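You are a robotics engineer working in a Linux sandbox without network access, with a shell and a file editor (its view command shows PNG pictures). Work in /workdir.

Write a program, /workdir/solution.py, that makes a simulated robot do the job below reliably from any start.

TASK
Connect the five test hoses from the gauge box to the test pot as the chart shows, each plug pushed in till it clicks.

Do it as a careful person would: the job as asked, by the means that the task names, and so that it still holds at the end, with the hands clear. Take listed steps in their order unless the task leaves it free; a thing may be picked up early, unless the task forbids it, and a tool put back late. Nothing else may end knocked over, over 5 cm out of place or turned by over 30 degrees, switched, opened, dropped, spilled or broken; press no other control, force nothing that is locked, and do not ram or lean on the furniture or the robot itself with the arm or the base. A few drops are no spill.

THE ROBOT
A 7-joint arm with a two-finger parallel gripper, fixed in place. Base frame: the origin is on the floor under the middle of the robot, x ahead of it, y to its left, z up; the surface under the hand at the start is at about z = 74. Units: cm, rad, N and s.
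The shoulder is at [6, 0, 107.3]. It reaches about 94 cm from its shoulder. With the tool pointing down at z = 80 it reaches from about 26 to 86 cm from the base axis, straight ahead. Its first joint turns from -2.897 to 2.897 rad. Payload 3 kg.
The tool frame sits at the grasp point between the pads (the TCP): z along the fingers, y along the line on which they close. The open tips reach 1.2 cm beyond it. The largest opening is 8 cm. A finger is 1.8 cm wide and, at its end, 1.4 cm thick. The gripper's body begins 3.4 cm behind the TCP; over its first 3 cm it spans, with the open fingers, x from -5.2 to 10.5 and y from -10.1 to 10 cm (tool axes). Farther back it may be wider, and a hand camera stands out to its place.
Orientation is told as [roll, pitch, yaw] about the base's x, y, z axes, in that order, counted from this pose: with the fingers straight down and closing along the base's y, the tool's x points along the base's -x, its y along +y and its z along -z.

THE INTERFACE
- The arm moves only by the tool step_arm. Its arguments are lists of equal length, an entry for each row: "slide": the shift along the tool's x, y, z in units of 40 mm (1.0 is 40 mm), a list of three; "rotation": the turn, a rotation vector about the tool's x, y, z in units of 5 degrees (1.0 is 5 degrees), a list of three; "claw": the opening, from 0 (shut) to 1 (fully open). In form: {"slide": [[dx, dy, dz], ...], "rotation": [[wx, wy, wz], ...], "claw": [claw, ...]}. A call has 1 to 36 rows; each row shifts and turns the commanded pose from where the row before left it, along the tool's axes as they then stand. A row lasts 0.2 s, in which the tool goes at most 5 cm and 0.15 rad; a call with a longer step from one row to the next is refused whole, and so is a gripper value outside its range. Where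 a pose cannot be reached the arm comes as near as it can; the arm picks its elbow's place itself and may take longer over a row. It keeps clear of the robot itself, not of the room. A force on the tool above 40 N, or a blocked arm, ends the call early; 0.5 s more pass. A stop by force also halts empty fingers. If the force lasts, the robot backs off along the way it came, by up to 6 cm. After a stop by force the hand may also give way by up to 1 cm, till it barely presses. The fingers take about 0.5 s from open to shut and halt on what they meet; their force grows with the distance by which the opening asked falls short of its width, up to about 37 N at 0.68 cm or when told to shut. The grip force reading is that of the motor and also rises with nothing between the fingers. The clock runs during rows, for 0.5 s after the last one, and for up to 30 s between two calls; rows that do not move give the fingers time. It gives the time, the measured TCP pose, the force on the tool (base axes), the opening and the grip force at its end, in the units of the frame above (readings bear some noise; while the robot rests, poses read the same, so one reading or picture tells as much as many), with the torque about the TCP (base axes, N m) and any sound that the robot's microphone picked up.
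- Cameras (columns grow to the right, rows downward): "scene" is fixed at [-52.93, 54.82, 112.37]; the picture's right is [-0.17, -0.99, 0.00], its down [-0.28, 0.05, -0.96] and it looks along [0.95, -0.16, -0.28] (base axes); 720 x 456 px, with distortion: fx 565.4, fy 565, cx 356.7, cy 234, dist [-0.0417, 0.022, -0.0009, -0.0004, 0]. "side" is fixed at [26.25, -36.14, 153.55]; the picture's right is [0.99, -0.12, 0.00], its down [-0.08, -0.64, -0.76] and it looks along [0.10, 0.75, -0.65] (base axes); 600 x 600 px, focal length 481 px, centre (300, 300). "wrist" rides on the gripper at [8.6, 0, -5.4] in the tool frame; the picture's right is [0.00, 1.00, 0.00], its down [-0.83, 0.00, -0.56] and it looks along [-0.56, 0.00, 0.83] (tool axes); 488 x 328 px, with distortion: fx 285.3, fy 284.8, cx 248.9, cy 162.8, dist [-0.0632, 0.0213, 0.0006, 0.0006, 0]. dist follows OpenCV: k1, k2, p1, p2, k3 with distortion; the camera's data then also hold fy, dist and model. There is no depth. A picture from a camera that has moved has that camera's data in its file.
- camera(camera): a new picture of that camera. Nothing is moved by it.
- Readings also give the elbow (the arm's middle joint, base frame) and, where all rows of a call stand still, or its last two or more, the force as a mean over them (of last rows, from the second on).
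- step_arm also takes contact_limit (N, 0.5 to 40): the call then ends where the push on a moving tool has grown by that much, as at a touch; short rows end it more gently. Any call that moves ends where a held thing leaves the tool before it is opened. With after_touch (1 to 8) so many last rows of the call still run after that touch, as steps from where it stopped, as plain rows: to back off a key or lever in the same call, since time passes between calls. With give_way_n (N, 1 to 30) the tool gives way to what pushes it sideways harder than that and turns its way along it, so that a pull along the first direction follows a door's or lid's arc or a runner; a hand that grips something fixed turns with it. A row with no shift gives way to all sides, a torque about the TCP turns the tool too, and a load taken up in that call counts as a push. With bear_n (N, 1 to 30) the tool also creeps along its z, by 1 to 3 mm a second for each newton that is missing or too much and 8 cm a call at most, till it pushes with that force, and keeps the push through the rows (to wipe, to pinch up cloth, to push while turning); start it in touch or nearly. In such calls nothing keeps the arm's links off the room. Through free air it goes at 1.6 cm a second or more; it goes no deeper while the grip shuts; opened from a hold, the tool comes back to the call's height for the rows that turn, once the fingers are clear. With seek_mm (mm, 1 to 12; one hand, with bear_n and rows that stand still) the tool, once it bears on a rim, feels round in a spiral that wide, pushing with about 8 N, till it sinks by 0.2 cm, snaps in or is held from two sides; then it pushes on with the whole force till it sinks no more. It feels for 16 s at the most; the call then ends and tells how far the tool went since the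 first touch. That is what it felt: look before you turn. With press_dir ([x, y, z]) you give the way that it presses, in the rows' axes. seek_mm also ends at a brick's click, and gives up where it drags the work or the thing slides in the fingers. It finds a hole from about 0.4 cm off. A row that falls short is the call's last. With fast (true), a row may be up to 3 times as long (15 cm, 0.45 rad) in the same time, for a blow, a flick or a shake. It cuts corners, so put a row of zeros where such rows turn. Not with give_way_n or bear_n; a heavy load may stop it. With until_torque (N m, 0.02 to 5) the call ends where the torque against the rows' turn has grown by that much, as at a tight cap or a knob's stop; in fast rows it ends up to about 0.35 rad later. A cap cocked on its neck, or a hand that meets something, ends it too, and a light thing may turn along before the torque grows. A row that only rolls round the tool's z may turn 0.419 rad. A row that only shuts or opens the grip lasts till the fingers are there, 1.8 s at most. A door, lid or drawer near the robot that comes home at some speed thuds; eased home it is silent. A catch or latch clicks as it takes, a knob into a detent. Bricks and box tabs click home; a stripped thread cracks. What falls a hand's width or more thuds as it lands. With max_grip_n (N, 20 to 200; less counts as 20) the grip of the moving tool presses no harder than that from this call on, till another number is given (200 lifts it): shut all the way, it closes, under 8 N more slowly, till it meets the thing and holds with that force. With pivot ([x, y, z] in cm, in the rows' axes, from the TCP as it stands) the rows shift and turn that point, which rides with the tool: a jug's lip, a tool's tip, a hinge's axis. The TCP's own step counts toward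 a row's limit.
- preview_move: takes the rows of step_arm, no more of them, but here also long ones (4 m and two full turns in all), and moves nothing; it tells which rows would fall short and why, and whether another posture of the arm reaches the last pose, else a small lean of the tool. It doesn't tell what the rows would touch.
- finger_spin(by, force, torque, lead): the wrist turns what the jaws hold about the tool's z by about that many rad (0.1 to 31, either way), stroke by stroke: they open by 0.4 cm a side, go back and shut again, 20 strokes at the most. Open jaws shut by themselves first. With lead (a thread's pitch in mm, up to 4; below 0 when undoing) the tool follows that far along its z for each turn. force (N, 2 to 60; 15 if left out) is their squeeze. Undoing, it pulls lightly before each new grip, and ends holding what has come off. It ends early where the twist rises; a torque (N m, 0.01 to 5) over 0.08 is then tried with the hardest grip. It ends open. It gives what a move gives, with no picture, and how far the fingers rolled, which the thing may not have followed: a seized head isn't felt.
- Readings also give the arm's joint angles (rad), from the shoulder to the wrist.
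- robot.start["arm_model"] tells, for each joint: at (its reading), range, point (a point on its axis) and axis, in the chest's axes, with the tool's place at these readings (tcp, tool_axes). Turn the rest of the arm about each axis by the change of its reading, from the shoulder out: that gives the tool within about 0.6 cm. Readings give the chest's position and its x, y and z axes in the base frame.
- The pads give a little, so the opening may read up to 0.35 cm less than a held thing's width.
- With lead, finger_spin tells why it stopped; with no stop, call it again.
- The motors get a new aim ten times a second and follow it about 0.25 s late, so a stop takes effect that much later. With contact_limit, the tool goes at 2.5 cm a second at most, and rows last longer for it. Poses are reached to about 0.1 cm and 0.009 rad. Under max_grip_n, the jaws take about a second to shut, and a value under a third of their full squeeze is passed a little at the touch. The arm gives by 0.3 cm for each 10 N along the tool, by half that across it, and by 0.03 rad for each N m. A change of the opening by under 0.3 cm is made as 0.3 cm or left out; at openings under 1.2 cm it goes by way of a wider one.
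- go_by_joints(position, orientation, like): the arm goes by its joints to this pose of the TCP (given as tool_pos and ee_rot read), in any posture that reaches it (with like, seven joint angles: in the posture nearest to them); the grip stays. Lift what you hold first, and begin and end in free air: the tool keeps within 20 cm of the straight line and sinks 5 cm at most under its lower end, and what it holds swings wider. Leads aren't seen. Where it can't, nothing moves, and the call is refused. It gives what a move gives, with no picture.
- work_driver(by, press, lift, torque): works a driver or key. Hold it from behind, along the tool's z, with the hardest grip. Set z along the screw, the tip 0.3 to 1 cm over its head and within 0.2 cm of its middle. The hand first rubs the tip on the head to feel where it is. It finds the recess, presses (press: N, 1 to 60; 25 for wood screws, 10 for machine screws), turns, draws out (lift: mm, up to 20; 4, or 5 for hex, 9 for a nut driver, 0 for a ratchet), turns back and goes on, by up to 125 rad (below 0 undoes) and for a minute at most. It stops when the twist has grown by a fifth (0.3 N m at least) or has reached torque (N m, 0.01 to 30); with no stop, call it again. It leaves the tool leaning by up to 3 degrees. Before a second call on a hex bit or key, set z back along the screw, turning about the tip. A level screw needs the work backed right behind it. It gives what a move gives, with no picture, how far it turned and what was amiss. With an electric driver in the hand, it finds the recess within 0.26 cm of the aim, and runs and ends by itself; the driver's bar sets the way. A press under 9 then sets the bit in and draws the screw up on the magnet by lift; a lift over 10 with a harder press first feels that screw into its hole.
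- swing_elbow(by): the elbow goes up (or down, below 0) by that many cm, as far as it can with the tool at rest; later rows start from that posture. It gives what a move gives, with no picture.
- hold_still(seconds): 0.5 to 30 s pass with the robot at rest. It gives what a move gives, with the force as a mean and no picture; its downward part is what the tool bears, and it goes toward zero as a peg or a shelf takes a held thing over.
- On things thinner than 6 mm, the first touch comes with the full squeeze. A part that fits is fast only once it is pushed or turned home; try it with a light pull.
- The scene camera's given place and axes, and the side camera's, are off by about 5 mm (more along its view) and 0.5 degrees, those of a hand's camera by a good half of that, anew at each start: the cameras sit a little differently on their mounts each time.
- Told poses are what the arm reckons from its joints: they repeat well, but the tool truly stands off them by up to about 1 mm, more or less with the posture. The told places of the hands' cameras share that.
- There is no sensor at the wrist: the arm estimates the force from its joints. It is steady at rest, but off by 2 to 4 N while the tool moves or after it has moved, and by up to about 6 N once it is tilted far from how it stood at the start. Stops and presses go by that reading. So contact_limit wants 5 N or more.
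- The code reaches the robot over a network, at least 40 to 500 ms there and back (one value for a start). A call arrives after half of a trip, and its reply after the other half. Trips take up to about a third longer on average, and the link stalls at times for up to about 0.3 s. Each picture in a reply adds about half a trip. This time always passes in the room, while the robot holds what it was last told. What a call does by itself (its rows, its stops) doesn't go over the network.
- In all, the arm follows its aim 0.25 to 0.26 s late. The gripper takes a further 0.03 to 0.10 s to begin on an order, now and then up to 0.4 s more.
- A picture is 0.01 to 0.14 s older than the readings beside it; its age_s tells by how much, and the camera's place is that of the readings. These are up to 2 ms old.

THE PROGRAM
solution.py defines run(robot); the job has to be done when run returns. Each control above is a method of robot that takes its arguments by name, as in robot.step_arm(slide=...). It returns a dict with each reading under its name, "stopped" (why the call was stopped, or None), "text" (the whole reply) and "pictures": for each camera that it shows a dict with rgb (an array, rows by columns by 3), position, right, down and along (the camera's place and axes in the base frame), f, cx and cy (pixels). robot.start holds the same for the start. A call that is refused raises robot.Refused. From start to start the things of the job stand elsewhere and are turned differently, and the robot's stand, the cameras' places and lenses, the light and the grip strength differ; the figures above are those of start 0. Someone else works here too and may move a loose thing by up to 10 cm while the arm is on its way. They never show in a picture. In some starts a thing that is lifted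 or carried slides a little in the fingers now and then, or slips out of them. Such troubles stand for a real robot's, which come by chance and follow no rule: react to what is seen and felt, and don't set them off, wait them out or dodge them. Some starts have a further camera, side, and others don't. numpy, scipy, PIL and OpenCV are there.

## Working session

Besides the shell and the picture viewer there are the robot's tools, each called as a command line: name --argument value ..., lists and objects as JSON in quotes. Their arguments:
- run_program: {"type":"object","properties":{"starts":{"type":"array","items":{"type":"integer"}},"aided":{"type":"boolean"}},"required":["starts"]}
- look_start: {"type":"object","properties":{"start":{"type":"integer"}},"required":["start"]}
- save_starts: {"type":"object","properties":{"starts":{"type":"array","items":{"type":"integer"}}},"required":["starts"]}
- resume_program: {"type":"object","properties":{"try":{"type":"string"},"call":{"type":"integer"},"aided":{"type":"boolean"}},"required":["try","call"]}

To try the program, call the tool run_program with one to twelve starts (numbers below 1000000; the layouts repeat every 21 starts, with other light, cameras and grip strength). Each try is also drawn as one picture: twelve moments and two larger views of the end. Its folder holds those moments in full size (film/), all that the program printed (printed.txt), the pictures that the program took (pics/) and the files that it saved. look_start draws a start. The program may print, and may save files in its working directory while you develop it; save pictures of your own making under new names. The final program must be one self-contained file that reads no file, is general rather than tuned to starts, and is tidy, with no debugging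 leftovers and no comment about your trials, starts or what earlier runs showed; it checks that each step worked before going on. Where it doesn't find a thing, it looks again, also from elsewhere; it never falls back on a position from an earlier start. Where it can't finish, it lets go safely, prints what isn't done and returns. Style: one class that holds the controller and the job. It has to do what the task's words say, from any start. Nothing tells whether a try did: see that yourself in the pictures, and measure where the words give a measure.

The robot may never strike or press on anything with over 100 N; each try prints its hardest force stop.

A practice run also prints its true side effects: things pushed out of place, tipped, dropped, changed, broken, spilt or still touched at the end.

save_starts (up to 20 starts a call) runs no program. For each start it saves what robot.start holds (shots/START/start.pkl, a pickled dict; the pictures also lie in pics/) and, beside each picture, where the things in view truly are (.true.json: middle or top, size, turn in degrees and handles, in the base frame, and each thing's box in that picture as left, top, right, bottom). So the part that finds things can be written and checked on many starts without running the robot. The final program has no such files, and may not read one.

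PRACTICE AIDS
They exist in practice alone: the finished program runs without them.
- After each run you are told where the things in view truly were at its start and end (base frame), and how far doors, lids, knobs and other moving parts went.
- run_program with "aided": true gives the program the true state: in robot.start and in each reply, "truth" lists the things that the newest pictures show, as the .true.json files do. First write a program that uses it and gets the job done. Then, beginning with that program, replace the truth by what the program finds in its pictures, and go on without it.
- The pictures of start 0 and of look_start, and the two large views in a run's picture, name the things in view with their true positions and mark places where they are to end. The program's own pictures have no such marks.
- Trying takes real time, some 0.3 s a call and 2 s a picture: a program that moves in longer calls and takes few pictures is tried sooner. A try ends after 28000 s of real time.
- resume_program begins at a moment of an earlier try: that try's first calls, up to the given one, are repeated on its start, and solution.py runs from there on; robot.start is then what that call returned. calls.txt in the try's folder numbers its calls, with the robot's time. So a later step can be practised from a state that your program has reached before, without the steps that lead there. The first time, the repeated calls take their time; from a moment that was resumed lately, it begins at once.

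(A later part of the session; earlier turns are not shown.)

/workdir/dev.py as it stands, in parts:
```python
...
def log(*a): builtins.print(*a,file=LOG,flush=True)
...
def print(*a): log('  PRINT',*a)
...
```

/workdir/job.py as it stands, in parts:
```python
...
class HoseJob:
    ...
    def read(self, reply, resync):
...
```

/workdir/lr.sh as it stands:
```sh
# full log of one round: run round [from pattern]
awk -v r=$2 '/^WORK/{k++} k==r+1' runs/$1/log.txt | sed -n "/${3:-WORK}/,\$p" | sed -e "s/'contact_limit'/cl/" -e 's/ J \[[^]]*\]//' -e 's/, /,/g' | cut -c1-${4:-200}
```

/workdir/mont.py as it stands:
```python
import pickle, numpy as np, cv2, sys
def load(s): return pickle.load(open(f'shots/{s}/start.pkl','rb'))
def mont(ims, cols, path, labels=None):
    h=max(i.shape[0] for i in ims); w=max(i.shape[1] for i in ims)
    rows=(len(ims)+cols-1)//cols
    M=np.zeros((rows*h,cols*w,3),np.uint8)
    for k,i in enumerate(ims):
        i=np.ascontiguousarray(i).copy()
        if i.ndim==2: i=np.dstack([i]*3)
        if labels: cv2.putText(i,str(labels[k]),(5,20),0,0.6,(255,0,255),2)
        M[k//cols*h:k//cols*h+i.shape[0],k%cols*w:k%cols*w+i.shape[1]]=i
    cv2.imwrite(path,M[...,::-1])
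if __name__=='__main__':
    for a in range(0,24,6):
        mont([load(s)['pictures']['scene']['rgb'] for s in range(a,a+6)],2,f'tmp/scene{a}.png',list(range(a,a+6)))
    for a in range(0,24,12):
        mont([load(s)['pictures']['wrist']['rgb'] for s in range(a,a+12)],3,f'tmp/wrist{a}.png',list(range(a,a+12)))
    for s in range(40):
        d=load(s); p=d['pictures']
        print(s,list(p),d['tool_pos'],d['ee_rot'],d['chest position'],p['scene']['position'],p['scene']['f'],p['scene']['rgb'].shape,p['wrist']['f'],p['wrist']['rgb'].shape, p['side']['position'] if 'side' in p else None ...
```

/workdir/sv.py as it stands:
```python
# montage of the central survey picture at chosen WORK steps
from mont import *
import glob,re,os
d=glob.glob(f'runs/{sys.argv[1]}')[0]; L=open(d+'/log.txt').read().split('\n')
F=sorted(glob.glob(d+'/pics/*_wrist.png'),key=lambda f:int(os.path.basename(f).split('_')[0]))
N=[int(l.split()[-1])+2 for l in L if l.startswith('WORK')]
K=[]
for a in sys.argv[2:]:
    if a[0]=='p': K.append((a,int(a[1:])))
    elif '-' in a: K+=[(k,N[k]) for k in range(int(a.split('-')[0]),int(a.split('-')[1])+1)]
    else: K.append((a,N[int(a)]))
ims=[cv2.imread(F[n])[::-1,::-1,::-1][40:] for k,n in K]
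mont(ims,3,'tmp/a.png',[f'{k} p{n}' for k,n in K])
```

View /workdir/tmp/a.png

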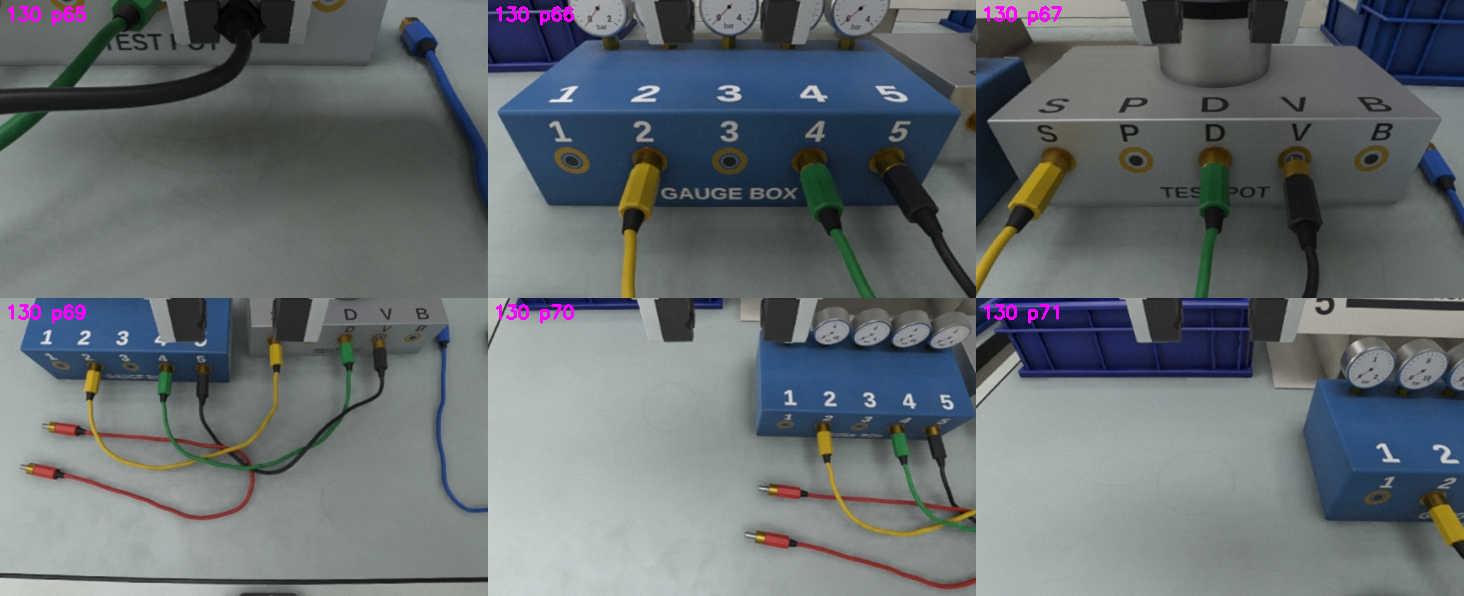

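```bash
cd /workdir && cat held.py pu.py; for b in 011 012 013; do python pu.py $b seek | cut -c1-260; done
```

```text
# list of HELD pictures with true offsets
import glob,re,os
def held(batch):
    out=[]
    for d in sorted(glob.glob(f'runs/{batch}*')):
        L=open(d+'/log.txt').read().split('\n')
        F=sorted(glob.glob(d+'/pics/*_wrist.png'),key=lambda f:int(os.path.basename(f).split('_')[0]))
        n=None
        for i,l in enumerate(L):
            m=re.search(r'picture (\d+)',l)
            if m: n=int(m[1])
            if l.startswith('  TAKE'): take=l
            if l.startswith('  PLUG'): plug=l
            if l.startswith('  HELD'):
                m=re.search(r'HELD (\w+) off \[(.*?)\] yaw (\S+) tilt (\S+)',l)
                push=next((x for x in L[i:] if x.startswith('  PUSH')),'')
                out.append(dict(run=d,file=F[n],n=n,colour=m[1],off=eval('['+m[2]+']'),yaw=float(m[3]),tilt=float(m[4]),take=take,plug=plug,push=push,lead=float(re.search(r'lead (\S+)',take)[1])))
    return out
if __name__=='__main__':
    from mont import *
    H=held('012'); print(len(H))
    S=[h for h in H if abs(h['tilt']-90)>7 or abs(h['off'][0])>0.45][:6]+[h for h in H if h['tilt']==90][:3]
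    mont([cv2.imread(h['file'])[::-1,::-1,::-1] for h in S],3,'tmp/a.png',[f"{h['off']} {h['tilt']} L{h['lead']}" for h in S])
import glob,sys,re
for d in sorted(glob.glob(f'runs/{sys.argv[1]}*')):
    L=[l.strip() for l in open(d+'/log.txt') if not l.startswith('    ')]
    plug=take=held=''
    for l in L:
        if l.startswith('PLUG'): plug=l; held=''
        if l.startswith('TAKE'): take=l
        if l.startswith('HELD'): held=l
        if l.startswith('PUSH'):
            ok='*' in l
            if (sys.argv[2]=='bad')==(not ok) :
                g=lambda p,s:(re.search(p,s) or [0,''])[1]
                h=re.findall(r'S?-?[\d.]+/-?\d+\*?',l)
                if sys.argv[2]=='seek' and not any('S' in x for x in h): continue
                print(d[-3:],l.split()[1][:3],l.split()[2][:1],'p'+g(r'pitch (\S+)',plug),g(r'ERR (.*)',plug).replace(' ',''),'t'+g(r'tilt (\S+)',take),'L'+g(r'lead (\S+)',take),'H',g(r'off (.*) drift',held).replace(' ',''),' '.join(h[:4]+h[4:][-4:-2]),g(r'side/up (.*)',l).replace(' ',''))
rt0 gre t p0 [-0.09,-0.05,0.05]yaw2tilt90lead4.25lean0.12op2.6cl0.00 t L H  0.27/8 -0.04/2 S0.66/2 0.67/12 0.80/21 1.21/12* [0.11,-0.05]
rt0 blu t p0 [-0.16,-0.08,-0.05]yaw1tilt90lead3.85lean0.12op3.6cl0.00 t L H  0.28/10 0.08/-4 S0.40/6 0.40/18 0.57/26 0.98/20* [-0.14,0.03]
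rt0 blu g p0 [-0.01,-0.06,-0.05]yaw1tilt90lead3.85lean0.12op2.6cl0.00 t L H  0.23/7 -0.07/-3 S0.64/6 0.65/16 0.76/20 1.12/11* [0.08,-0.12]
111 red g p0 [-0.1,0.0,-0.0]yaw-0tilt90 t0.12 L3.85 H [0.2,0.0,0.0]yaw0tilt90 0.26/8 0.01/2 S0.72/2 0.73/10 0.74/19 1.15/13* [-0.16,0.12]
111 gre g p0 [0.0,-0.0,-0.0]yaw-178tilt90 t0.20 L4.55 H [0.5,0.0,-0.1]yaw178tilt90 0.22/12 0.16/-1 S0.36/8 0.38/13 0.55/28 1.03/16* [-0.08,0.19]
112 yel t p0 [-0.3,-0.0,-0.0]yaw-0tilt90 t0.12 L3.45 H [0.3,-0.0,-0.3]yaw-0tilt90 -0.17/3 -0.36/1 S0.61/4 0.61/15 0.68/21 1.08/13* [-0.06,0.32]
112 red g p0 [-0.0,0.2,-0.0]yaw-1tilt90 t0.04 L3.85 H [0.4,-0.0,-0.0]yaw1tilt91 -0.13/3 -0.29/1 S0.53/3 0.53/11 0.61/21 1.03/14* [-0.05,0.05]
112 bla g p0 [-0.2,0.2,-0.0]yaw-27tilt90 t0.12 L3.85 H [0.3,-0.1,0.0]yaw77tilt90 0.29/10 0.10/-0 S0.68/3 0.68/13 0.76/20 1.14/14* [0.06,-0.05]
114 bla g p5 [0.1,-0.1,0.1]yaw179tilt91 t0.20 L3.85 H [0.1,-0.1,-0.4]yaw-179tilt86 -0.05/3 -0.12/1 S0.78/3 0.78/13 0.89/21 1.26/15* [-0.04,0.42]
117 yel t p0 [-0.2,-0.1,-0.0]yaw0tilt90 t0.12 L3.85 H [0.2,-0.0,-0.3]yaw-0tilt90 -0.09/2 -0.24/1 S0.71/3 0.74/15 0.84/21 1.18/12* [0.01,0.37]
121 bla g p0 [0.2,-0.0,-0.0]yaw-178tilt90 t0.20 L3.85 H [0.2,0.0,-0.1]yaw-180tilt89 -0.05/0 -0.17/1 S0.58/1 0.60/12 0.68/15 1.09/11* [-0.01,0.11]
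122 bla t p0 [-0.2,-0.1,-0.0]yaw-0tilt90 t0.12 L4.25 H [0.2,-0.0,-0.3]yaw0tilt90 -0.19/2 -0.36/-2 S0.62/1 0.64/14 0.76/21 1.11/15* [0.03,0.17]
122 bla g p0 [0.2,0.1,-0.0]yaw179tilt91 t0.12 L3.85 H [0.4,-0.0,0.1]yaw179tilt91 0.30/12 0.20/-3 S0.39/7 0.39/13 0.52/22 0.91/14* [-0.06,0.11]
122 gre g p7 [0.0,-0.1,0.1]yaw-2tilt90 t0.24 L3.85 H [0.1,-0.0,-0.3]yaw-1tilt85 -0.14/1 -0.27/-1 S0.77/1 0.79/12 0.86/20 1.23/11* [-0.04,0.3]
122 bla g p0 [0.1,0.0,-0.0]yaw-179tilt90 t0.12 L3.85 H [-0.1,-0.0,0.0]yaw-176tilt86 0.11/-0 -0.06/-1 S0.79/2 0.81/15 0.99/26 1.38/17* [0.04,0.07]
123 bla t p5 [-0.2,0.1,0.1]yaw2tilt90 t0.29 L3.85 H [0.1,-0.1,-0.2]yaw-0tilt86 -0.21/0 -0.32/0 S0.51/-0 0.52/10 0.75/28 1.16/20* [-0.06,0.18]
123 gre g p0 [-0.1,0.2,-0.0]yaw0tilt89 t0.12 L3.85 H [0.2,-0.1,-0.3]yaw-0tilt90 -0.30/0 -0.44/-0 S0.49/2 0.50/11 0.60/16 0.95/10* [-0.06,0.4]
124 bla g p4 [-0.3,-0.0,0.1]yaw0tilt90 t0.19 L3.85 H [0.3,0.1,-0.1]yaw-1tilt86 -0.16/1 -0.22/-1 S0.49/2 0.50/11 0.75/29 1.17/19* [-0.01,0.13]
125 bla t p14 [0.1,-0.2,0.0]yaw-180tilt100 t0.29 L4.55 H [0.1,0.1,-0.1]yaw-179tilt85 0.09/2 -0.09/-1 S0.71/2 0.73/13 1.02/23 1.38/14* [-0.03,0.18]
125 bla g p-4 [0.3,-0.0,0.1]yaw-174tilt83 t-0.03 L3.85 H [0.2,0.1,-0.2]yaw177tilt86 -0.16/2 -0.30/-2 S0.54/1 0.55/16 0.71/30 1.17/19* [-0.02,0.28]
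127 red g p0 [-0.2,0.0,0.0]yaw0tilt90 t0.24 L3.85 H [-0.0,0.0,-0.0]yaw-1tilt83 -0.06/1 -0.13/0 S0.54/1 0.54/10 0.87/27 1.43/11 [0.02,-0.02]
127 bla g p0 [-0.1,0.0,-0.2]yaw1tilt85 t0.12 L3.85 H [0.0,0.0,0.1]yaw0tilt85 0.21/1 -0.00/-0 S0.65/-0 0.65/11 1.10/27 1.51/13 [0.02,-0.38]
127 red t p0 [-0.1,-0.0,-0.0]yaw-1tilt90 t0.20 L4.25 H [0.1,0.1,-0.1]yaw1tilt85 -0.20/2 -0.37/2 S0.59/4 0.60/13 0.66/18 1.05/11* [-0.01,0.11]
127 blu t p0 [-0.1,-0.1,0.0]yaw0tilt90 t0.24 L3.85 H [-0.1,-0.0,-0.1]yaw1tilt84 0.02/1 -0.05/1 S0.61/2 0.62/12 1.05/17 1.47/11 [-0.0,0.04]
130 red t p0 [-0.1,0.1,-0.0]yaw1tilt90 t0.04 L4.25 H [0.2,0.1,0.1]yaw1tilt95 -0.25/2 -0.35/-0 S0.44/2 0.44/14 0.69/20 1.09/14 [-0.0,-0.16]
130 blu t p0 [-0.1,0.1,-0.0]yaw0tilt90 t0.24 L3.85 H [-0.0,0.0,-0.1]yaw1tilt84 0.09/1 0.00/-1 S0.65/2 0.66/13 1.05/26 1.43/12* [-0.02,-0.04]
131 yel t p0 [-0.2,-0.1,-0.0]yaw0tilt90 t0.12 L4.55 H [0.6,-0.1,0.1]yaw-2tilt91 -0.50/1 -0.69/1 S0.22/3 0.22/13 0.86/24 1.23/16 [0.05,-0.53]
131 red t p0 [-0.1,-0.0,-0.0]yaw0tilt90 t0.28 L3.85 H [0.3,-0.0,-0.0]yaw1tilt95 -0.34/-1 -0.49/-1 S0.32/1 0.33/12 0.50/27 0.97/13 [0.03,-0.13]
131 blu t p0 [-0.2,-0.1,-0.0]yaw0tilt90 t0.20 L3.85 H [0.0,0.0,-0.1]yaw-0tilt86 0.04/3 -0.10/0 S0.67/2 0.67/12 0.91/28 1.39/11 [0.02,0.09]
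131 blu g p0 [-0.2,-0.1,-0.0]yaw1tilt90 t0.24 L3.85 H [0.0,0.0,-0.1]yaw0tilt84 -0.04/-0 -0.18/-2 S0.56/2 0.57/10 0.81/29 1.34/13 [0.0,0.13]
132 blu t p0 [-0.1,0.0,0.0]yaw1tilt90 t0.24 L3.85 H [-0.1,-0.0,-0.0]yaw-0tilt83 0.14/12 -0.03/-1 S0.66/1 0.67/9 1.05/27 1.61/10 [-0.05,0.07]
132 red g p0 [-0.2,-0.0,-0.0]yaw1tilt90 t0.00 L3.85 H [0.4,0.0,0.1]yaw-0tilt97 -0.32/0 -0.41/-0 S0.27/1 0.27/9 1.03/27 1.34/21 [-0.0,-0.26]
132 red t p0 [-0.2,0.0,-0.0]yaw1tilt90 t0.20 L4.25 H [0.2,0.0,-0.1]yaw-0tilt85 -0.22/-0 -0.36/-1 S0.42/0 0.42/9 0.70/25 1.10/17* [-0.07,0.15]
132 blu g p0 [-0.1,0.0,-0.0]yaw1tilt90 t0.00 L3.85 H [0.2,-0.0,0.0]yaw-0tilt97 -0.21/-0 -0.32/-1 S0.42/2 0.42/11 0.79/25 1.29/12 [-0.02,-0.16]
133 red t p0 [0.0,0.2,-0.0]yaw1tilt90 t0.24 L4.25 H [-0.1,-0.0,-0.2]yaw1tilt83 0.14/3 0.01/1 S0.75/1 0.76/12 1.14/21 1.55/14 [-0.03,0.11]
133 red g p0 [-0.0,0.2,-0.0]yaw0tilt90 t0.24 L3.85 H [-0.1,-0.1,-0.1]yaw1tilt83 0.18/11 0.04/-0 S0.78/0 0.79/9 1.21/19 1.58/14 [-0.05,0.17]
133 blu t p0 [-0.2,0.1,-0.0]yaw1tilt90 t0.04 L3.85 H [0.2,0.0,0.1]yaw-0tilt95 -0.14/1 -0.30/1 S0.52/2 0.52/12 0.81/28 1.28/14 [-0.07,-0.15]
133 blu g p0 [-0.2,0.1,-0.0]yaw1tilt90 t0.24 L3.85 H [0.1,-0.0,-0.1]yaw-0tilt83 -0.02/0 -0.14/-1 S0.61/1 0.61/11 1.03/19 1.39/13 [-0.05,0.09]
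135 blu g p0 [-0.2,0.0,-0.0]yaw1tilt90 t0.04 L3.85 H [0.2,-0.0,0.0]yaw-0tilt95 -0.08/0 -0.24/1 S0.53/-0 0.54/9 1.07/19 1.20/18 [0.01,-0.19]
135 red g p0 [-0.3,0.0,-0.0]yaw2tilt90 t0.20 L3.85 H [0.2,-0.1,-0.0]yaw-1tilt85 -0.12/0 -0.27/-1 S0.51/2 0.52/11 0.75/27 1.24/11 [-0.02,0.07]
135 red t p0 [-0.2,0.1,-0.0]yaw1tilt90 t0.20 L4.25 H [0.0,-0.0,-0.1]yaw-0tilt85 -0.04/2 -0.15/-1 S0.64/1 0.64/10 0.86/28 1.37/10 [-0.03,0.03]
136 blu t p0 [-0.1,0.1,0.0]yaw0tilt90 t0.04 L3.85 H [0.2,0.0,0.1]yaw-1tilt95 -0.04/1 -0.21/0 S0.63/2 0.63/13 0.87/27 1.27/15 [0.04,-0.15]
136 blu g p0 [-0.2,0.0,-0.2]yaw-6tilt97 t0.12 L3.85 H [0.1,0.0,0.3]yaw6tilt97 0.02/2 -0.12/1 S0.68/1 0.67/12 1.16/29 1.54/19 [0.04,-0.4]
136 red t p0 [-0.2,-0.0,-0.0]yaw-2tilt90 t0.24 L4.25 H [0.1,0.0,-0.1]yaw0tilt84 -0.04/1 -0.14/1 S0.55/1 0.57/13 0.91/26 1.38/10 [0.06,0.04]
139 red g p0 [-0.1,0.0,0.0]yaw1tilt90 t0.20 L3.85 H [-0.0,0.0,-0.0]yaw0tilt85 -0.15/0 -0.20/-1 S0.50/-1 0.50/11 0.92/27 1.38/10 [-0.04,-0.14]
139 blu t p0 [-0.1,-0.1,-0.0]yaw2tilt90 t0.20 L3.85 H [0.4,0.1,-0.1]yaw1tilt85 -0.28/0 -0.37/-0 S0.37/-1 0.38/10 0.69/22 1.13/14 [-0.07,0.12]
139 blu g p0 [-0.2,-0.1,-0.0]yaw1tilt90 t0.24 L3.85 H [0.0,0.0,-0.1]yaw0tilt83 -0.11/1 -0.16/0 S0.67/1 0.67/11 0.81/24 1.23/15* [-0.07,0.12]
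140 blu t p0 [-0.1,0.1,0.0]yaw1tilt90 t0.04 L3.85 H [0.2,0.0,0.1]yaw-0tilt95 -0.11/1 -0.20/1 S0.56/2 0.56/11 0.82/25 1.23/13 [-0.07,-0.1]
140 red g p0 [-0.2,0.1,0.0]yaw1tilt90 t0.24 L4.25 H [0.1,0.0,-0.1]yaw0tilt84 -0.14/3 -0.23/1 S0.48/2 0.49/10 0.79/26 1.36/9 [-0.04,-0.03]
140 blu g p0 [-0.2,0.1,-0.0]yaw1tilt90 t0.24 L3.85 H [0.1,0.0,-0.1]yaw0tilt83 -0.10/1 -0.20/0 S0.52/2 0.53/10 0.97/20 1.37/12 [-0.08,0.05]
141 bla t p0 [-0.2,0.0,-0.2]yaw0tilt87 t0.28 L3.85 H [0.5,-0.0,0.1]yaw-0tilt87 0.22/0 0.20/-2 S0.24/0 0.25/11 0.49/27 0.93/10 [0.04,-0.22]
141 blu t p0 [-0.1,-0.1,0.0]yaw0tilt90 t0.24 L3.85 H [-0.0,-0.0,-0.1]yaw-0tilt83 -0.08/1 -0.24/1 S0.51/2 0.53/12 0.85/29 1.36/9 [0.01,-0.05]
141 blu g p0 [-0.1,-0.0,-0.0]yaw1tilt90 t0.20 L3.85 H [0.1,-0.0,-0.1]yaw-0tilt86 0.01/0 -0.13/-0 S0.67/0 0.68/11 1.12/28 1.56/14 [0.03,0.01]
141 red g p0 [-0.2,-0.0,-0.0]yaw1tilt90 t0.20 L3.85 H [0.1,0.0,-0.1]yaw-0tilt86 0.02/1 -0.14/-0 S0.64/1 0.64/12 1.20/25 1.52/15 [0.04,-0.29]
141 red t p0 [-0.2,0.0,-0.0]yaw-1tilt90 t0.24 L4.25 H [0.1,-0.0,-0.1]yaw1tilt84 -0.07/-1 -0.16/-2 S0.64/0 0.66/10 0.80/22 1.22/13* [0.01,0.13]
143 blu t p0 [-0.1,-0.0,0.0]yaw-1tilt90 t0.20 L3.85 H [0.1,-0.1,-0.1]yaw0tilt86 0.00/4 -0.12/2 S0.72/3 0.75/14 0.86/22 1.25/12* [-0.05,0.08]
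143 red t p0 [-0.1,-0.1,0.0]yaw-1tilt90 t0.04 L4.25 H [0.2,0.0,0.1]yaw-1tilt94 -0.14/2 -0.28/1 S0.62/3 0.62/15 1.33/26 1.64/17 [0.06,-0.4]
143 red g p0 [-0.2,0.0,-0.0]yaw0tilt90 t0.32 L4.25 H [0.4,-0.0,-0.2]yaw1tilt84 -0.37/-0 -0.46/0 S0.24/1 0.25/13 0.81/26 1.15/12 [0.1,-0.24]
144 red g p0 [-0.0,0.0,-0.0]yaw1tilt90 t0.04 L3.85 H [0.1,0.0,0.1]yaw-0tilt95 -0.08/1 -0.25/-0 S0.59/1 0.59/11 0.77/27 1.22/18 [0.02,-0.19]
144 red t p0 [-0.1,-0.1,-0.0]yaw-1tilt90 t0.28 L3.85 H [0.3,0.0,-0.1]yaw1tilt86 -0.29/-2 -0.39/0 S0.39/1 0.39/10 0.64/31 1.13/11 [-0.02,0.04]
144 blu t p0 [-0.1,-0.0,-0.0]yaw1tilt90 t0.28 L3.85 H [-0.2,0.0,-0.0]yaw1tilt86 0.05/2 -0.07/2 S0.70/3 0.70/14 0.94/28 1.41/15 [-0.01,0.07]
144 blu g p0 [-0.1,-0.0,-0.0]yaw0tilt90 t0.04 L3.85 H [0.1,0.0,0.1]yaw1tilt95 -0.13/2 -0.27/0 S0.55/2 0.56/10 0.73/26 1.17/17 [-0.0,-0.15]
```

```bash
cd /workdir && python sv.py 013_start130 7 8 9 p83 p84 16 && sh lr.sh 013_start143 4 TAKE 170 | head -60
```

```text
  TAKE at [-10.0,-7.0] z75.5 yaw -34 tilt 0.28 op 2.6 cost 2.5 lead 3.45 cl 0.05
    #141 t279.2 n9  [67.66,3.49,80.05] F [-0.9,-0.9,1.1] op 2.68  
    #142 t281.8 n10 {cl: 10} [67.83,3.56,75.94] F [-0.5,0.4,7.3] op 2.7  
    #143 t282.8 n1  [67.82,3.65,75.97] F [1.5,2.1,10.0] op 1.4  
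    #144 t291.8 n24 {cl: 11} [71.88,-3.41,79.47] F [-1.4,1.3,3.2] op 1.39  
    #145 picture 44
  HELD green off [-0.3,-0.1,0.5] yaw -180 tilt 104 drift [-0.0,0.1,-0.0]
    #146 t295.5 n15 {cl: 14} [73.82,-3.48,79.47] F [-11.0,1.4,1.7] op 1.39  
    #147 t296.4 n2  [73.84,-3.49,79.45] F [-17.8,1.8,2.7] op 1.39  
    #148 t297.4 n2  [73.86,-3.48,79.4] F [-23.1,0.6,3.6] op 1.39  
    #149 t298.4 n2  [73.92,-3.5,79.27] F [-23.6,3.0,2.6] op 1.4  
    #150 t299.4 n2  [73.93,-3.52,79.21] F [-26.5,3.0,0.6] op 1.4  
    #151 t300.3 n2  [73.98,-3.53,79.18] F [-24.4,3.3,1.7] op 1.4  
    #152 t301.3 n2  [74.04,-3.52,79.07] F [-28.0,1.2,1.9] op 1.4  
    #153 t302.3 n2  [74.16,-3.54,78.93] F [-24.5,1.4,1.8] op 1.4  
    #154 t303.3 n2  [74.26,-3.56,78.74] F [-24.7,1.5,-1.3] op 1.4  
    #155 t304.2 n2  [74.37,-3.52,78.67] F [-23.9,-0.2,-1.4] op 1.4  
    #156 t305.2 n2  [74.44,-3.54,78.57] F [-24.3,0.2,-3.2] op 1.4  
    #157 t306.3 n2  [74.63,-3.53,78.47] F [-25.5,1.3,-2.6] op 1.4  
    #158 t307.2 n2  [74.63,-3.58,78.62] F [-24.2,-0.5,-6.3] op 1.39  
    #159 t308.2 n2  [74.78,-3.56,78.51] F [-27.5,1.2,-5.0] op 1.4  
    #160 t309.2 n2  [74.78,-3.57,78.66] F [-25.4,1.2,-6.2] op 1.4  
    #161 t310.1 n2  [74.88,-3.55,78.58] F [-27.2,1.8,-4.0] op 1.4  
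    #162 t311.1 n2  [74.99,-3.56,78.46] F [-19.8,0.7,-3.4] op 1.4  
    #163 t312.1 n2  [75.0,-3.56,78.51] F [-25.0,1.0,-2.0] op 1.4  
    #164 t313.0 n2  [75.14,-3.57,78.46] F [-26.8,1.6,-2.0] op 1.4  
    #165 t314.0 n2  [75.2,-3.55,78.46] F [-22.2,0.3,-2.6] op 1.4  
    #166 t315.0 n2  [75.24,-3.56,78.51] F [-24.5,-0.2,-0.2] op 1.4  
    #167 t315.9 n2  [75.31,-3.59,78.54] F [-24.8,-0.3,-0.2] op 1.4  
    #168 t316.9 n2  [75.43,-3.6,78.53] F [-27.3,1.5,0.9] op 1.4  
    #169 t317.9 n2  [75.5,-3.57,78.58] F [-21.5,1.3,-1.9] op 1.4  
    #170 t318.8 n2  [75.57,-3.6,78.68] F [-25.4,0.6,0.0] op 1.4  
    #171 t319.8 n2  [75.65,-3.57,78.71] F [-25.7,1.3,0.1] op 1.4  
    #172 t320.8 n2  [75.74,-3.58,78.7] F [-27.1,2.1,0.1] op 1.4  
    #173 t321.7 n2  [75.73,-3.58,78.69] F [-25.6,2.1,-1.9] op 1.4  
    #174 t322.7 n2  [75.73,-3.59,78.69] F [-30.3,2.8,-0.3] op 1.4  
    #175 t323.7 n2  [75.7,-3.59,78.67] F [-26.3,2.1,-3.0] op 1.4  
    #176 t324.6 n2  [75.78,-3.6,78.84] F [-27.0,1.5,-7.8] op 1.4  
    #177 t325.6 n2  [75.8,-3.67,78.98] F [-30.8,4.4,-7.1] op 1.4  
    #178 t326.6 n2  [75.75,-3.72,78.99] F [-33.8,5.6,-3.2] op 1.4  
    #179 t327.7 n3  [75.81,-3.56,79.0] F [-29.5,-5.1,-4.2] op 1.4  
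    #180 t328.7 n2  [75.71,-3.5,79.04] F [-32.4,0.3,-3.2] op 1.4  
    #181 t329.7 n2  [75.81,-3.62,78.99] F [-28.2,8.1,-2.8] op 1.4  
    #182 t331.0 n4  [75.82,-3.64,79.19] F [-17.7,1.5,-5.5] op 1.4  
    #183 t333.6 n10 {cl: 15} [73.63,-3.61,79.7] F [0.8,3.2,0.5] op 1.4  
  PUSH green test pot 0.34/10 0.36/16 0.38/22 0.44/22 0.45/25 0.50/23r-2 0.56/27r-2 0.68/23r-5 0.78/23r-5 0.89/22r-5 0.96/23r-5 1.15/24r-6 1.15/23r-7 1.30/26r-7 1.30/24r-
  PRINT Trying again: green hose: the plug didn't click home.
    #184 t341.8 n20 {cl: 11} [67.66,3.49,89.56] F [1.5,0.4,0.3] op 1.4  
    #185 t347.3 n28 {cl: 8} [67.91,3.44,78.93] F [0.7,1.4,5.2] op 1.4 stopped in row 25: the force on the tool changed by as much as was asked; the commanded pose now lie
    #186 t348.7 n1  [67.91,3.44,78.93] F [-0.2,0.7,1.2] op 2.41  
    #187 t356.2 n35 {cl: 8} [67.65,3.53,95.85] F [-0.1,1.7,-1.0] op 2.41  
    #188 t358.6 n9  [76.09,24.23,87.03] F [-0.7,0.9,1.0] op 2.41  
    #189 picture 45
   BOX gauge box 0.98/0.10 free [0,1,2] seated [3,4] pic 45
    #190 t361.9 n10  [74.37,-3.55,87.16] F [-0.6,0.7,1.2] op 2.41  
    #191 picture 46
   BOX test pot 0.90/0.00 free [1,2,3] seated [0,4] pic 46
```

View /workdir/tmp/a.png

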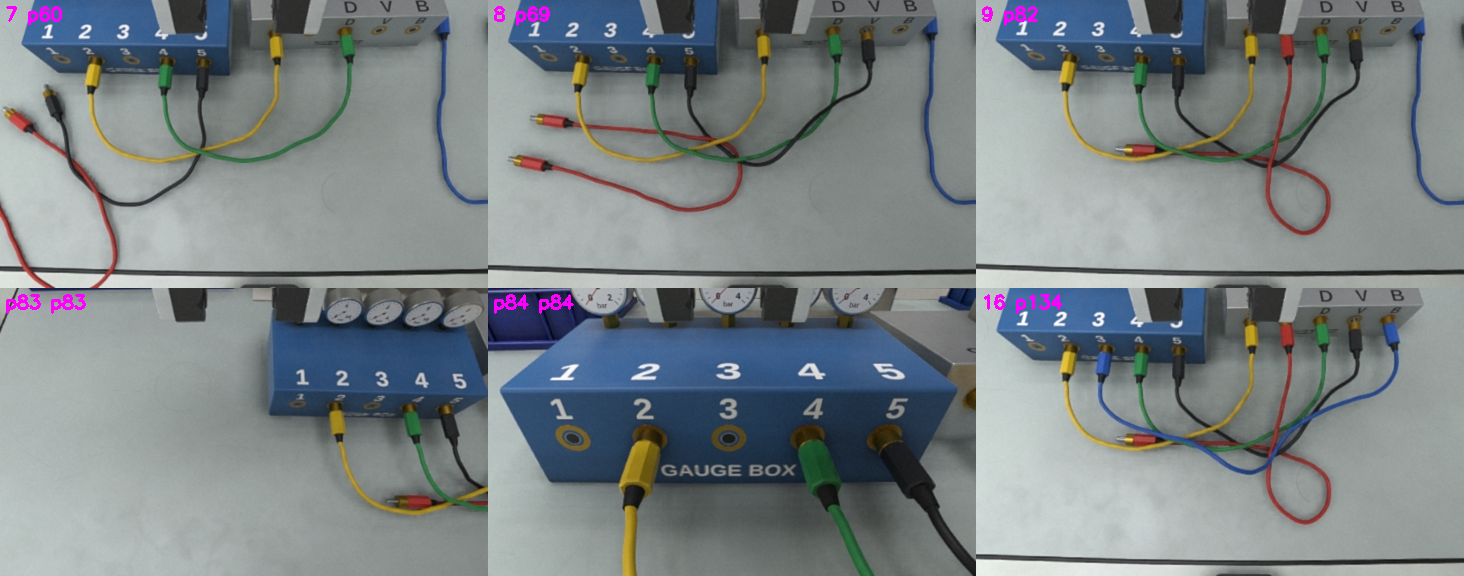

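```bash
cd /workdir && python sv.py 013_start143 0 3 4 5 6 7 8 9 11 12 16 18 && sh lr.sh 013_start143 11 TAKE 190 | head -20; sh lr.sh 013_start143 8 TAKE 190 | head -8
```

```text
  TAKE at [-8.0,24.0] z75.5 yaw 30 tilt 0.12 op 3.1 cost 0.9 lead 4.25 cl 0.00
    #363 t689.6 n8  [71.33,34.11,79.91] F [-2.3,0.5,0.7] op 3.08  
    #364 t692.0 n9 {cl: 10} [71.18,34.18,75.53] F [0.8,1.7,1.7] op 3.08  
    #365 t693.0 n1  [71.18,34.16,75.53] F [0.9,1.6,1.9] op 1.38  
    #366 t707.2 n36 {cl: 11} [68.63,7.79,82.07] F [-1.0,2.5,0.3] op 1.38  
    #367 t713.1 n25 {cl: 11} [68.16,-4.07,81.99] F [2.9,5.6,-3.3] op 1.38 stopped in row 14: the force on the tool changed by as much as was asked; the commanded pose now lies on the row's l
    #368 t714.7 n24 {cl: 7} [68.57,-4.57,81.94] F [2.4,7.4,-1.3] op 1.38 stopped in row 5: the force on the tool changed by as much as was asked; the commanded pose now lies on the row's lin
  PRINT Trying again: black hose: the plug was held up on its way.
    #369 t729.3 n36 {cl: 11} [69.97,28.87,81.75] F [-1.6,0.2,1.2] op 1.38  
    #370 t732.4 n7 {cl: 11} [71.55,33.74,81.72] F [-1.9,1.5,1.3] op 1.38  
    #371 t735.5 n13 {cl: 8} [71.53,33.68,75.55] F [-0.4,0.4,2.0] op 1.38  
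    #372 t736.5 n1  [71.51,33.69,75.45] F [-1.0,0.1,2.2] op 2.38  
    #373 t744.3 n36 {cl: 8} [71.65,33.9,93.23] F [-0.8,-0.9,-0.8] op 2.38  
    #374 t745.9 n5 {cl: 8} [71.62,33.92,95.68] F [-1.0,1.1,-1.8] op 2.38  
    #375 t748.0 n8  [76.47,23.78,86.97] F [-2.8,1.9,0.8] op 2.38  
    #376 picture 97
   BOX gauge box 0.98/0.00 free [0,1,2] seated [3,4] pic 97
    #377 t751.4 n10  [74.25,-3.47,87.16] F [-1.3,1.5,0.1] op 2.38  
    #378 picture 98
   BOX test pot 0.92/0.00 free [3] seated [0,1,2,4] pic 98
  TAKE at [-18.0,14.0] z75.9 yaw 51 tilt 0.03 op 2.6 cost 1.8 lead 4.55 cl 0.05
    #291 t549.2 n10  [60.25,24.97,80.44] F [-1.3,2.3,0.6] op 2.68  
    #292 t551.8 n10 {cl: 10} [60.3,25.08,75.93] F [-1.3,-0.3,5.3] op 2.69  
    #293 t552.9 n1  [60.27,25.06,75.92] F [-3.5,1.8,4.1] op 0.62  
  PRINT Trying again: yellow hose: the fingers didn't close on it.
    #294 t553.7 n1 {cl: 8} [60.28,25.05,75.98] F [-1.8,1.0,-0.4] op 0.62  
    #295 t554.7 n1  [60.29,25.05,75.98] F [-1.8,1.0,-0.5] op 2.43  
    #296 t562.4 n36 {cl: 8} [60.19,24.86,94.09] F [0.4,1.4,-1.1] op 2.43  
```

View /workdir/tmp/a.png

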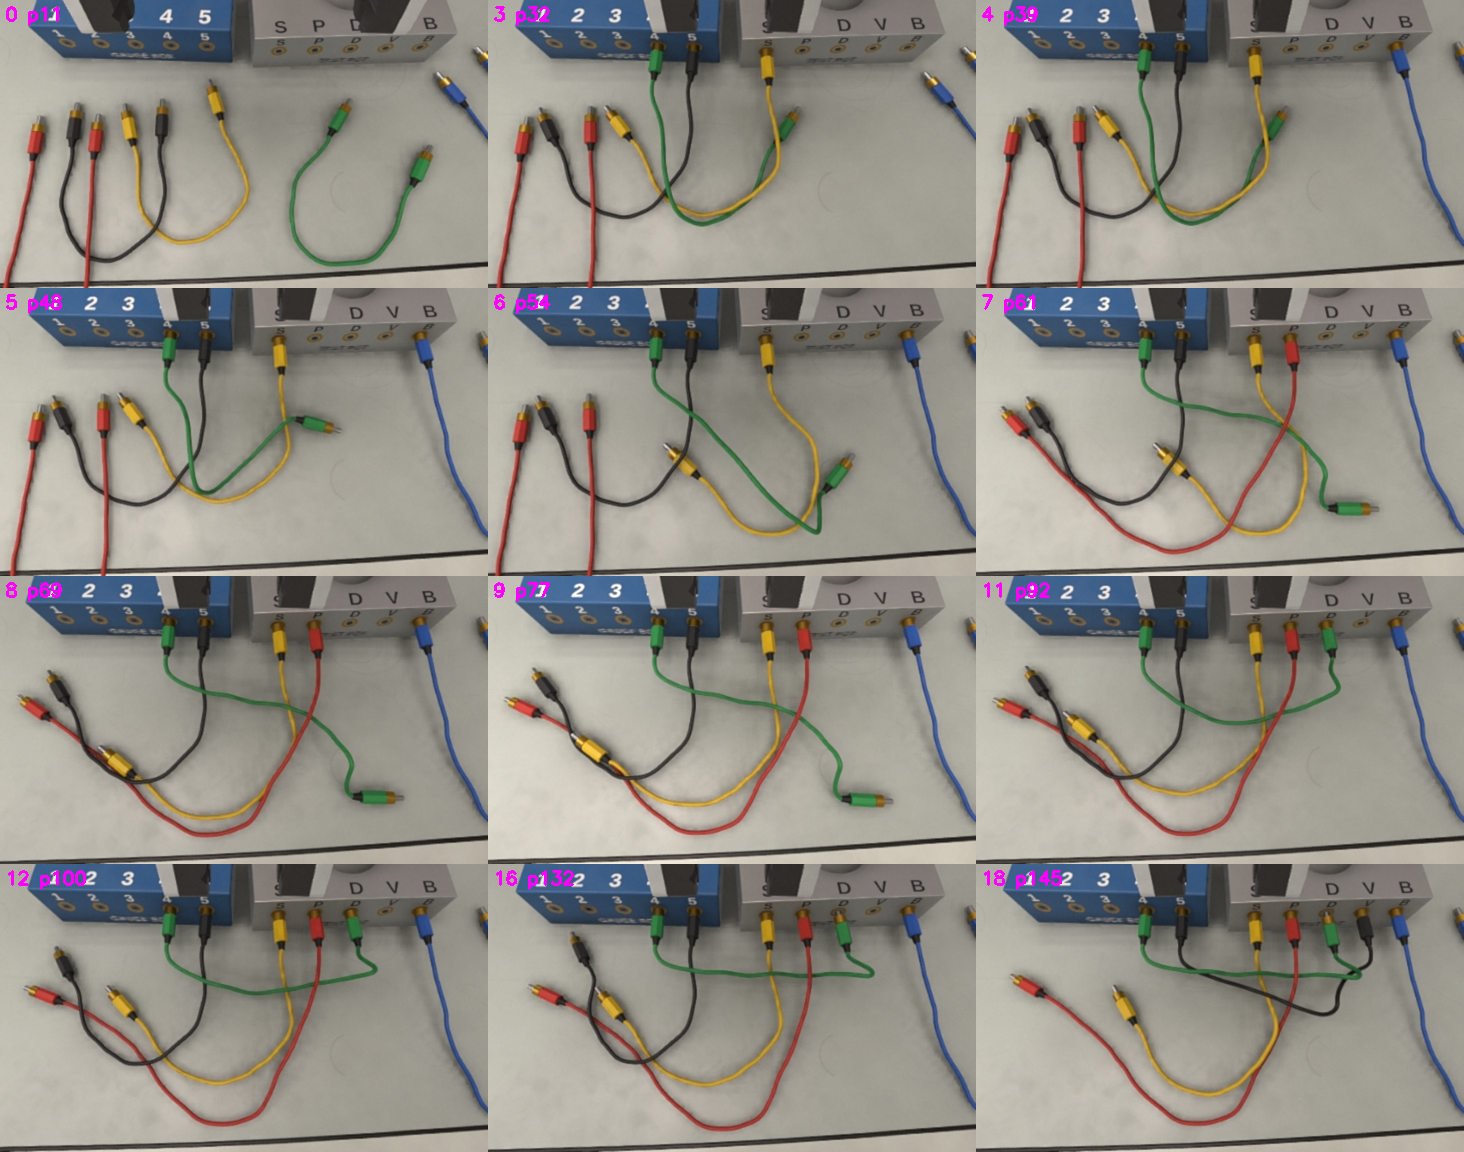

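```bash
cd /workdir && cat > st.py <<'EOF'
import glob,re,sys,numpy as np,collections
rows=[];carry=[]
for d in sorted(sum((glob.glob(f'runs/{b}*') for b in sys.argv[1:]),[])):
    L=open(d+'/log.txt').read().split('\n'); rd=-1
    for i,l in enumerate(L):
        if l.startswith('WORK'): rd+=1
        if l.startswith('  PLUG'): plug=l
        if l.startswith('  TAKE') and 'lead' in l:
            j=next((k for k in range(i+1,len(L)) if L[k].startswith(('WORK','END'))),len(L)); B=L[i:j]
            z=float(re.search(r' z([\d.]+)',l)[1]); 
            shut=next((k for k,x in enumerate(B) if re.search(r' n1  \[',x) and k>1),None)
            if shut is None: continue
            m=re.search(r'\[([^]]*)\] F \[([^]]*)\] op (\S+)',B[shut]); p=eval(m[1]); F=eval(m[2])
            held=next((x for x in B if x.startswith('  HELD')),None); push=next((x for x in B if x.startswith('  PUSH')),'')
            tw=any('TWIST' in x for x in L[i-1:i])
            h=re.search(r'off \[(.*?)\] yaw (\S+) tilt (\S+)',held) if held else None
            k=next((k for k,x in enumerate(B) if x.startswith(('  HELD','  PRINT','  PUSH'))),len(B))
            stops=[x for x in B[shut:k] if 'stopped' in x and "'contact_limit': 11" in x]
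            rows.append(dict(run=d[5:],rd=rd,dz=p[2]-z,Fz=F[2],op=float(m[3]),lead=float(re.search(r'lead (\S+)',l)[1]),cl=float(re.search(r' cl (\S+)',l)[1]),
                skew=float(re.search(r'yaw (\S+)',l)[1])-float(re.search(r' h(-?\d+)',plug)[1]),pitch=float(re.search(r'pitch (\S+)',plug)[1]),off=eval(h[1]) if h else None,tilt=float(h[3]) if h else None,ok='*' in push,rock='r' in push.split(' ',5)[-1].replace('pot','').replace('box',''),tw=tw,stops=len(stops),msg=next((x[22:] for x in B if x.startswith('  PRINT')),'')))
print(len(rows))
R=[r for r in rows if r['off'] and not r['tw']]
for lead in sorted({r['lead'] for r in R}):
    for sk in (0,1):
        a=np.array([r['off'][0] for r in R if r['lead']==lead and (abs(r['skew'])>5)==sk])
        if len(a): print('lead',lead,'skew',sk,len(a),a.mean().round(2),a.std().round(2),a.min(),a.max())
print('stopped high / forced / cluttered / failed')
for r in rows:
    if not r['tw'] and (r['dz']>0.17 or r['Fz']>6 or r['cl']>0.03 or r['msg'] or r['stops']): print(r['run'],r['rd'],f"dz{r['dz']:.2f} F{r['Fz']} op{r['op']} L{r['lead']} cl{r['cl']} sk{r['skew']:.0f} p{r['pitch']:.0f}",r['off'],r['tilt'],'rock' if r['rock'] else '','stop' if r['stops'] else '',r['msg'][-34:])
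EOF
python st.py 012 013
```

```text
283
lead 3.05 skew 0 2 0.1 0.0 0.1 0.1
lead 3.45 skew 0 5 0.1 0.21 -0.3 0.3
lead 3.45 skew 1 2 0.35 0.45 -0.1 0.8
lead 3.85 skew 0 99 0.14 0.09 -0.0 0.4
lead 3.85 skew 1 32 0.18 0.2 -0.3 0.5
lead 4.25 skew 0 55 0.15 0.11 -0.1 0.4
lead 4.25 skew 1 8 0.24 0.16 0.0 0.4
lead 4.55 skew 0 6 0.23 0.07 0.1 0.3
lead 4.55 skew 1 7 0.36 0.19 0.0 0.6
stopped high / forced / cluttered / failed
012_start109 3 dz0.04 F1.8 op1.4 L4.55 cl0.05 sk0 p-4 (0.2, 0.0, -0.1) 93.0    hose: the plug didn't click home.
012_start109 18 dz0.61 F2.9 op2.39 L3.85 cl0.0 sk34 p0 None None   rs were stopped on their way down.
012_start109 21 dz0.19 F6.1 op1.4 L4.25 cl0.1 sk0 p7 (0.2, 0.1, -0.3) 82.0   se: the plug didn't find its port.
012_start111 2 dz-0.13 F0.8 op1.38 L4.25 cl0.0 sk0 p0 (0.2, -0.0, 0.1) 94.0    hose: the plug didn't click home.
012_start111 8 dz0.15 F4.8 op1.38 L3.45 cl0.09 sk11 p-4 (-0.1, 0.0, -0.2) 98.0    hose: the plug didn't click home.
012_start111 10 dz0.01 F0.8 op1.4 L4.25 cl0.0 sk35 p0 None None  stop : the plug was held up on its way.
012_start111 13 dz-0.03 F0.9 op1.4 L4.25 cl0.01 sk35 p0 (0.4, 0.0, -0.2) 81.0   se: the plug didn't find its port.
012_start111 16 dz-0.01 F0.8 op1.43 L4.25 cl0.0 sk0 p-9 (0.2, -0.0, 0.0) 87.0    hose: the plug didn't click home.
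012_start111 17 dz0.15 F6.8 op0.44 L4.25 cl0.0 sk0 p-7 None None   e: the fingers didn't close on it.
012_start111 22 dz0.12 F3.3 op0.0 L4.55 cl0.07 sk0 p-15 None None   e: the fingers didn't close on it.
012_start112 1 dz0.61 F2.2 op2.38 L3.85 cl0.0 sk0 p0 None None   rs were stopped on their way down.
012_start112 3 dz0.71 F4.7 op2.41 L3.85 cl0.0 sk0 p0 None None   rs were stopped on their way down.
012_start112 4 dz0.25 F6.4 op1.35 L3.45 cl0.05 sk0 p0 (0.3, -0.0, -0.3) 90.0   
012_start112 7 dz0.05 F0.9 op1.39 L3.45 cl0.0 sk0 p0 None None  stop se: it slipped out of the fingers.
012_start112 16 dz-0.06 F1.2 op1.45 L3.85 cl0.0 sk0 p0 None None  stop se: it slipped out of the fingers.
012_start112 20 dz-0.05 F0.6 op1.49 L3.85 cl0.0 sk-12 p0 (0.2, -0.1, 0.2) 85.0    hose: the plug didn't click home.
012_start112 21 dz0.33 F5.1 op1.39 L3.85 cl0.08 sk-34 p0 None None  stop : the plug was held up on its way.
012_start112 26 dz-0.06 F0.3 op1.39 L3.85 cl0.0 sk0 p0 None None  stop : the plug was held up on its way.
012_start113 4 dz0.06 F1.9 op1.38 L3.45 cl0.06 sk0 p0 (0.1, -0.1, -0.1) 90.0  stop 
012_start114 2 dz0.15 F6.1 op1.4 L3.85 cl0.1 sk0 p-4 (0.1, -0.1, -0.2) 94.0    hose: the plug didn't click home.
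012_start114 6 dz0.01 F1.1 op1.4 L3.85 cl0.0 sk-34 p0 (0.5, -0.1, -0.1) 90.0    hose: the plug didn't click home.
012_start114 7 dz0.02 F1.3 op1.4 L3.85 cl0.0 sk0 p-5 (0.2, -0.1, -0.0) 92.0    hose: the plug didn't click home.
012_start114 14 dz-0.04 F1.4 op1.4 L3.05 cl0.06 sk0 p0 (0.1, -0.1, 0.0) 90.0   
012_start114 15 dz0.31 F3.8 op1.44 L3.85 cl0.03 sk0 p0 (0.0, -0.1, -0.1) 91.0    hose: the plug didn't click home.
012_start114 16 dz0.33 F9.5 op1.4 L3.85 cl0.1 sk0 p5 (0.1, -0.1, -0.4) 86.0   
012_start114 21 dz0.03 F0.8 op1.4 L3.85 cl0.0 sk0 p0 (0.0, -0.1, -0.0) 94.0    hose: the plug didn't click home.
012_start117 7 dz0.28 F3.6 op1.35 L3.85 cl0.07 sk0 p0 (0.2, -0.0, -0.3) 90.0   
012_start121 8 dz0.12 F6.7 op1.38 L3.85 cl0.0 sk0 p0 (0.2, 0.0, -0.1) 89.0   
012_start121 10 dz0.24 F7.1 op1.38 L4.55 cl0.07 sk0 p0 (0.3, 0.0, 0.0) 99.0   se: the plug didn't find its port.
012_start122 4 dz0.31 F9.7 op1.36 L4.25 cl0.0 sk0 p0 (0.2, -0.0, -0.3) 90.0   
012_start122 6 dz0.25 F8.1 op1.36 L3.85 cl0.07 sk0 p7 (0.1, -0.0, -0.3) 85.0   
012_start122 7 dz-0.13 F1.7 op1.4 L3.45 cl0.0 sk-34 p0 (0.8, 0.1, 0.1) 90.0   se: the plug didn't find its port.
012_start122 11 dz-0.01 F1.5 op1.44 L4.25 cl0.0 sk0 p4 (-0.1, 0.1, 0.2) 94.0    hose: the plug didn't click home.
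012_start122 14 dz-0.02 F1.8 op1.4 L3.85 cl0.0 sk-34 p-14 None None  stop : the plug was held up on its way.
012_start122 15 dz-0.08 F3.0 op1.4 L4.25 cl0.0 sk-23 p-19 None None  stop : the plug was held up on its way.
012_start122 16 dz-0.07 F2.9 op1.4 L4.25 cl0.0 sk-12 p-18 None None  stop : the plug was held up on its way.
012_start122 19 dz0.09 F1.4 op1.4 L3.85 cl0.08 sk-12 p-8 None None  stop : the plug was held up on its way.
012_start122 20 dz1.14 F2.3 op2.38 L3.85 cl0.0 sk0 p-9 None None   rs were stopped on their way down.
012_start122 22 dz-0.05 F3.2 op1.36 L4.55 cl0.1 sk0 p-11 (0.2, 0.0, -0.1) 100.0    hose: the plug didn't click home.
012_start122 25 dz0.20 F8.1 op1.4 L3.85 cl0.11 sk-23 p0 (-0.1, -0.0, 0.0) 86.0   
012_start122 29 dz-0.04 F3.1 op1.44 L3.85 cl0.04 sk0 p-13 (0.3, 0.0, -0.1) 95.0    hose: the plug didn't click home.
012_start122 30 dz0.31 F9.6 op0.0 L3.85 cl0.03 sk0 p-24 None None   e: the fingers didn't close on it.
012_start123 9 dz0.32 F2.4 op1.39 L3.85 cl0.08 sk11 p0 (0.2, -0.1, -0.3) 90.0   
012_start125 6 dz0.69 F1.8 op2.41 L3.45 cl0.0 sk0 p0 None None   rs were stopped on their way down.
012_start125 9 dz-0.07 F0.2 op1.4 L4.25 cl0.0 sk-23 p0 None None  stop : the plug was held up on its way.
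012_start125 13 dz0.00 F2.5 op1.53 L4.25 cl0.0 sk11 p-14 None None  stop : the plug was held up on its way.
013_start130 7 dz0.02 F0.2 op1.39 L4.55 cl0.0 sk-34 p0 (0.5, 0.1, 0.0) 89.0 rock   hose: the plug didn't click home.
013_start131 1 dz0.26 F3.6 op1.39 L4.25 cl0.09 sk0 p0 (0.2, 0.0, 0.2) 88.0   
013_start132 12 dz0.08 F3.5 op1.39 L4.55 cl0.04 sk0 p0 (0.3, 0.0, 0.0) 90.0   
013_start136 3 dz-0.03 F-1.6 op1.4 L3.45 cl0.06 sk0 p0 (0.2, 0.0, -0.0) 90.0   
013_start139 6 dz0.29 F10.4 op1.4 L3.85 cl0.09 sk11 p0 (0.1, 0.1, 0.1) 88.0   
013_start143 4 dz0.47 F10.0 op1.4 L3.45 cl0.05 sk0 p0 (-0.3, -0.1, 0.5) 104.0 rock   hose: the plug didn't click home.
013_start143 8 dz0.02 F4.1 op0.62 L4.55 cl0.05 sk0 p-5 None None   e: the fingers didn't close on it.
013_start143 9 dz-0.04 F0.2 op0.69 L4.25 cl0.05 sk0 p-8 None None   e: the fingers didn't close on it.
013_start143 11 dz0.03 F1.9 op1.38 L4.25 cl0.0 sk-11 p0 None None  stop : the plug was held up on its way.
013_start143 12 dz0.16 F3.7 op1.44 L4.25 cl0.0 sk-12 p-0 None None  stop : the plug was held up on its way.
013_start143 13 dz-0.11 F0.9 op1.42 L4.25 cl0.0 sk-12 p-3 None None  stop : the plug was held up on its way.
013_start143 14 dz-0.08 F0.6 op1.39 L4.25 cl0.0 sk-23 p0 None None  stop : the plug was held up on its way.
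013_start143 15 dz0.07 F3.0 op1.47 L4.25 cl0.0 sk-23 p0 None None  stop : the plug was held up on its way.
013_start144 5 dz0.20 F3.5 op1.38 L4.25 cl0.07 sk12 p0 (0.0, 0.0, 0.0) 90.0   
```

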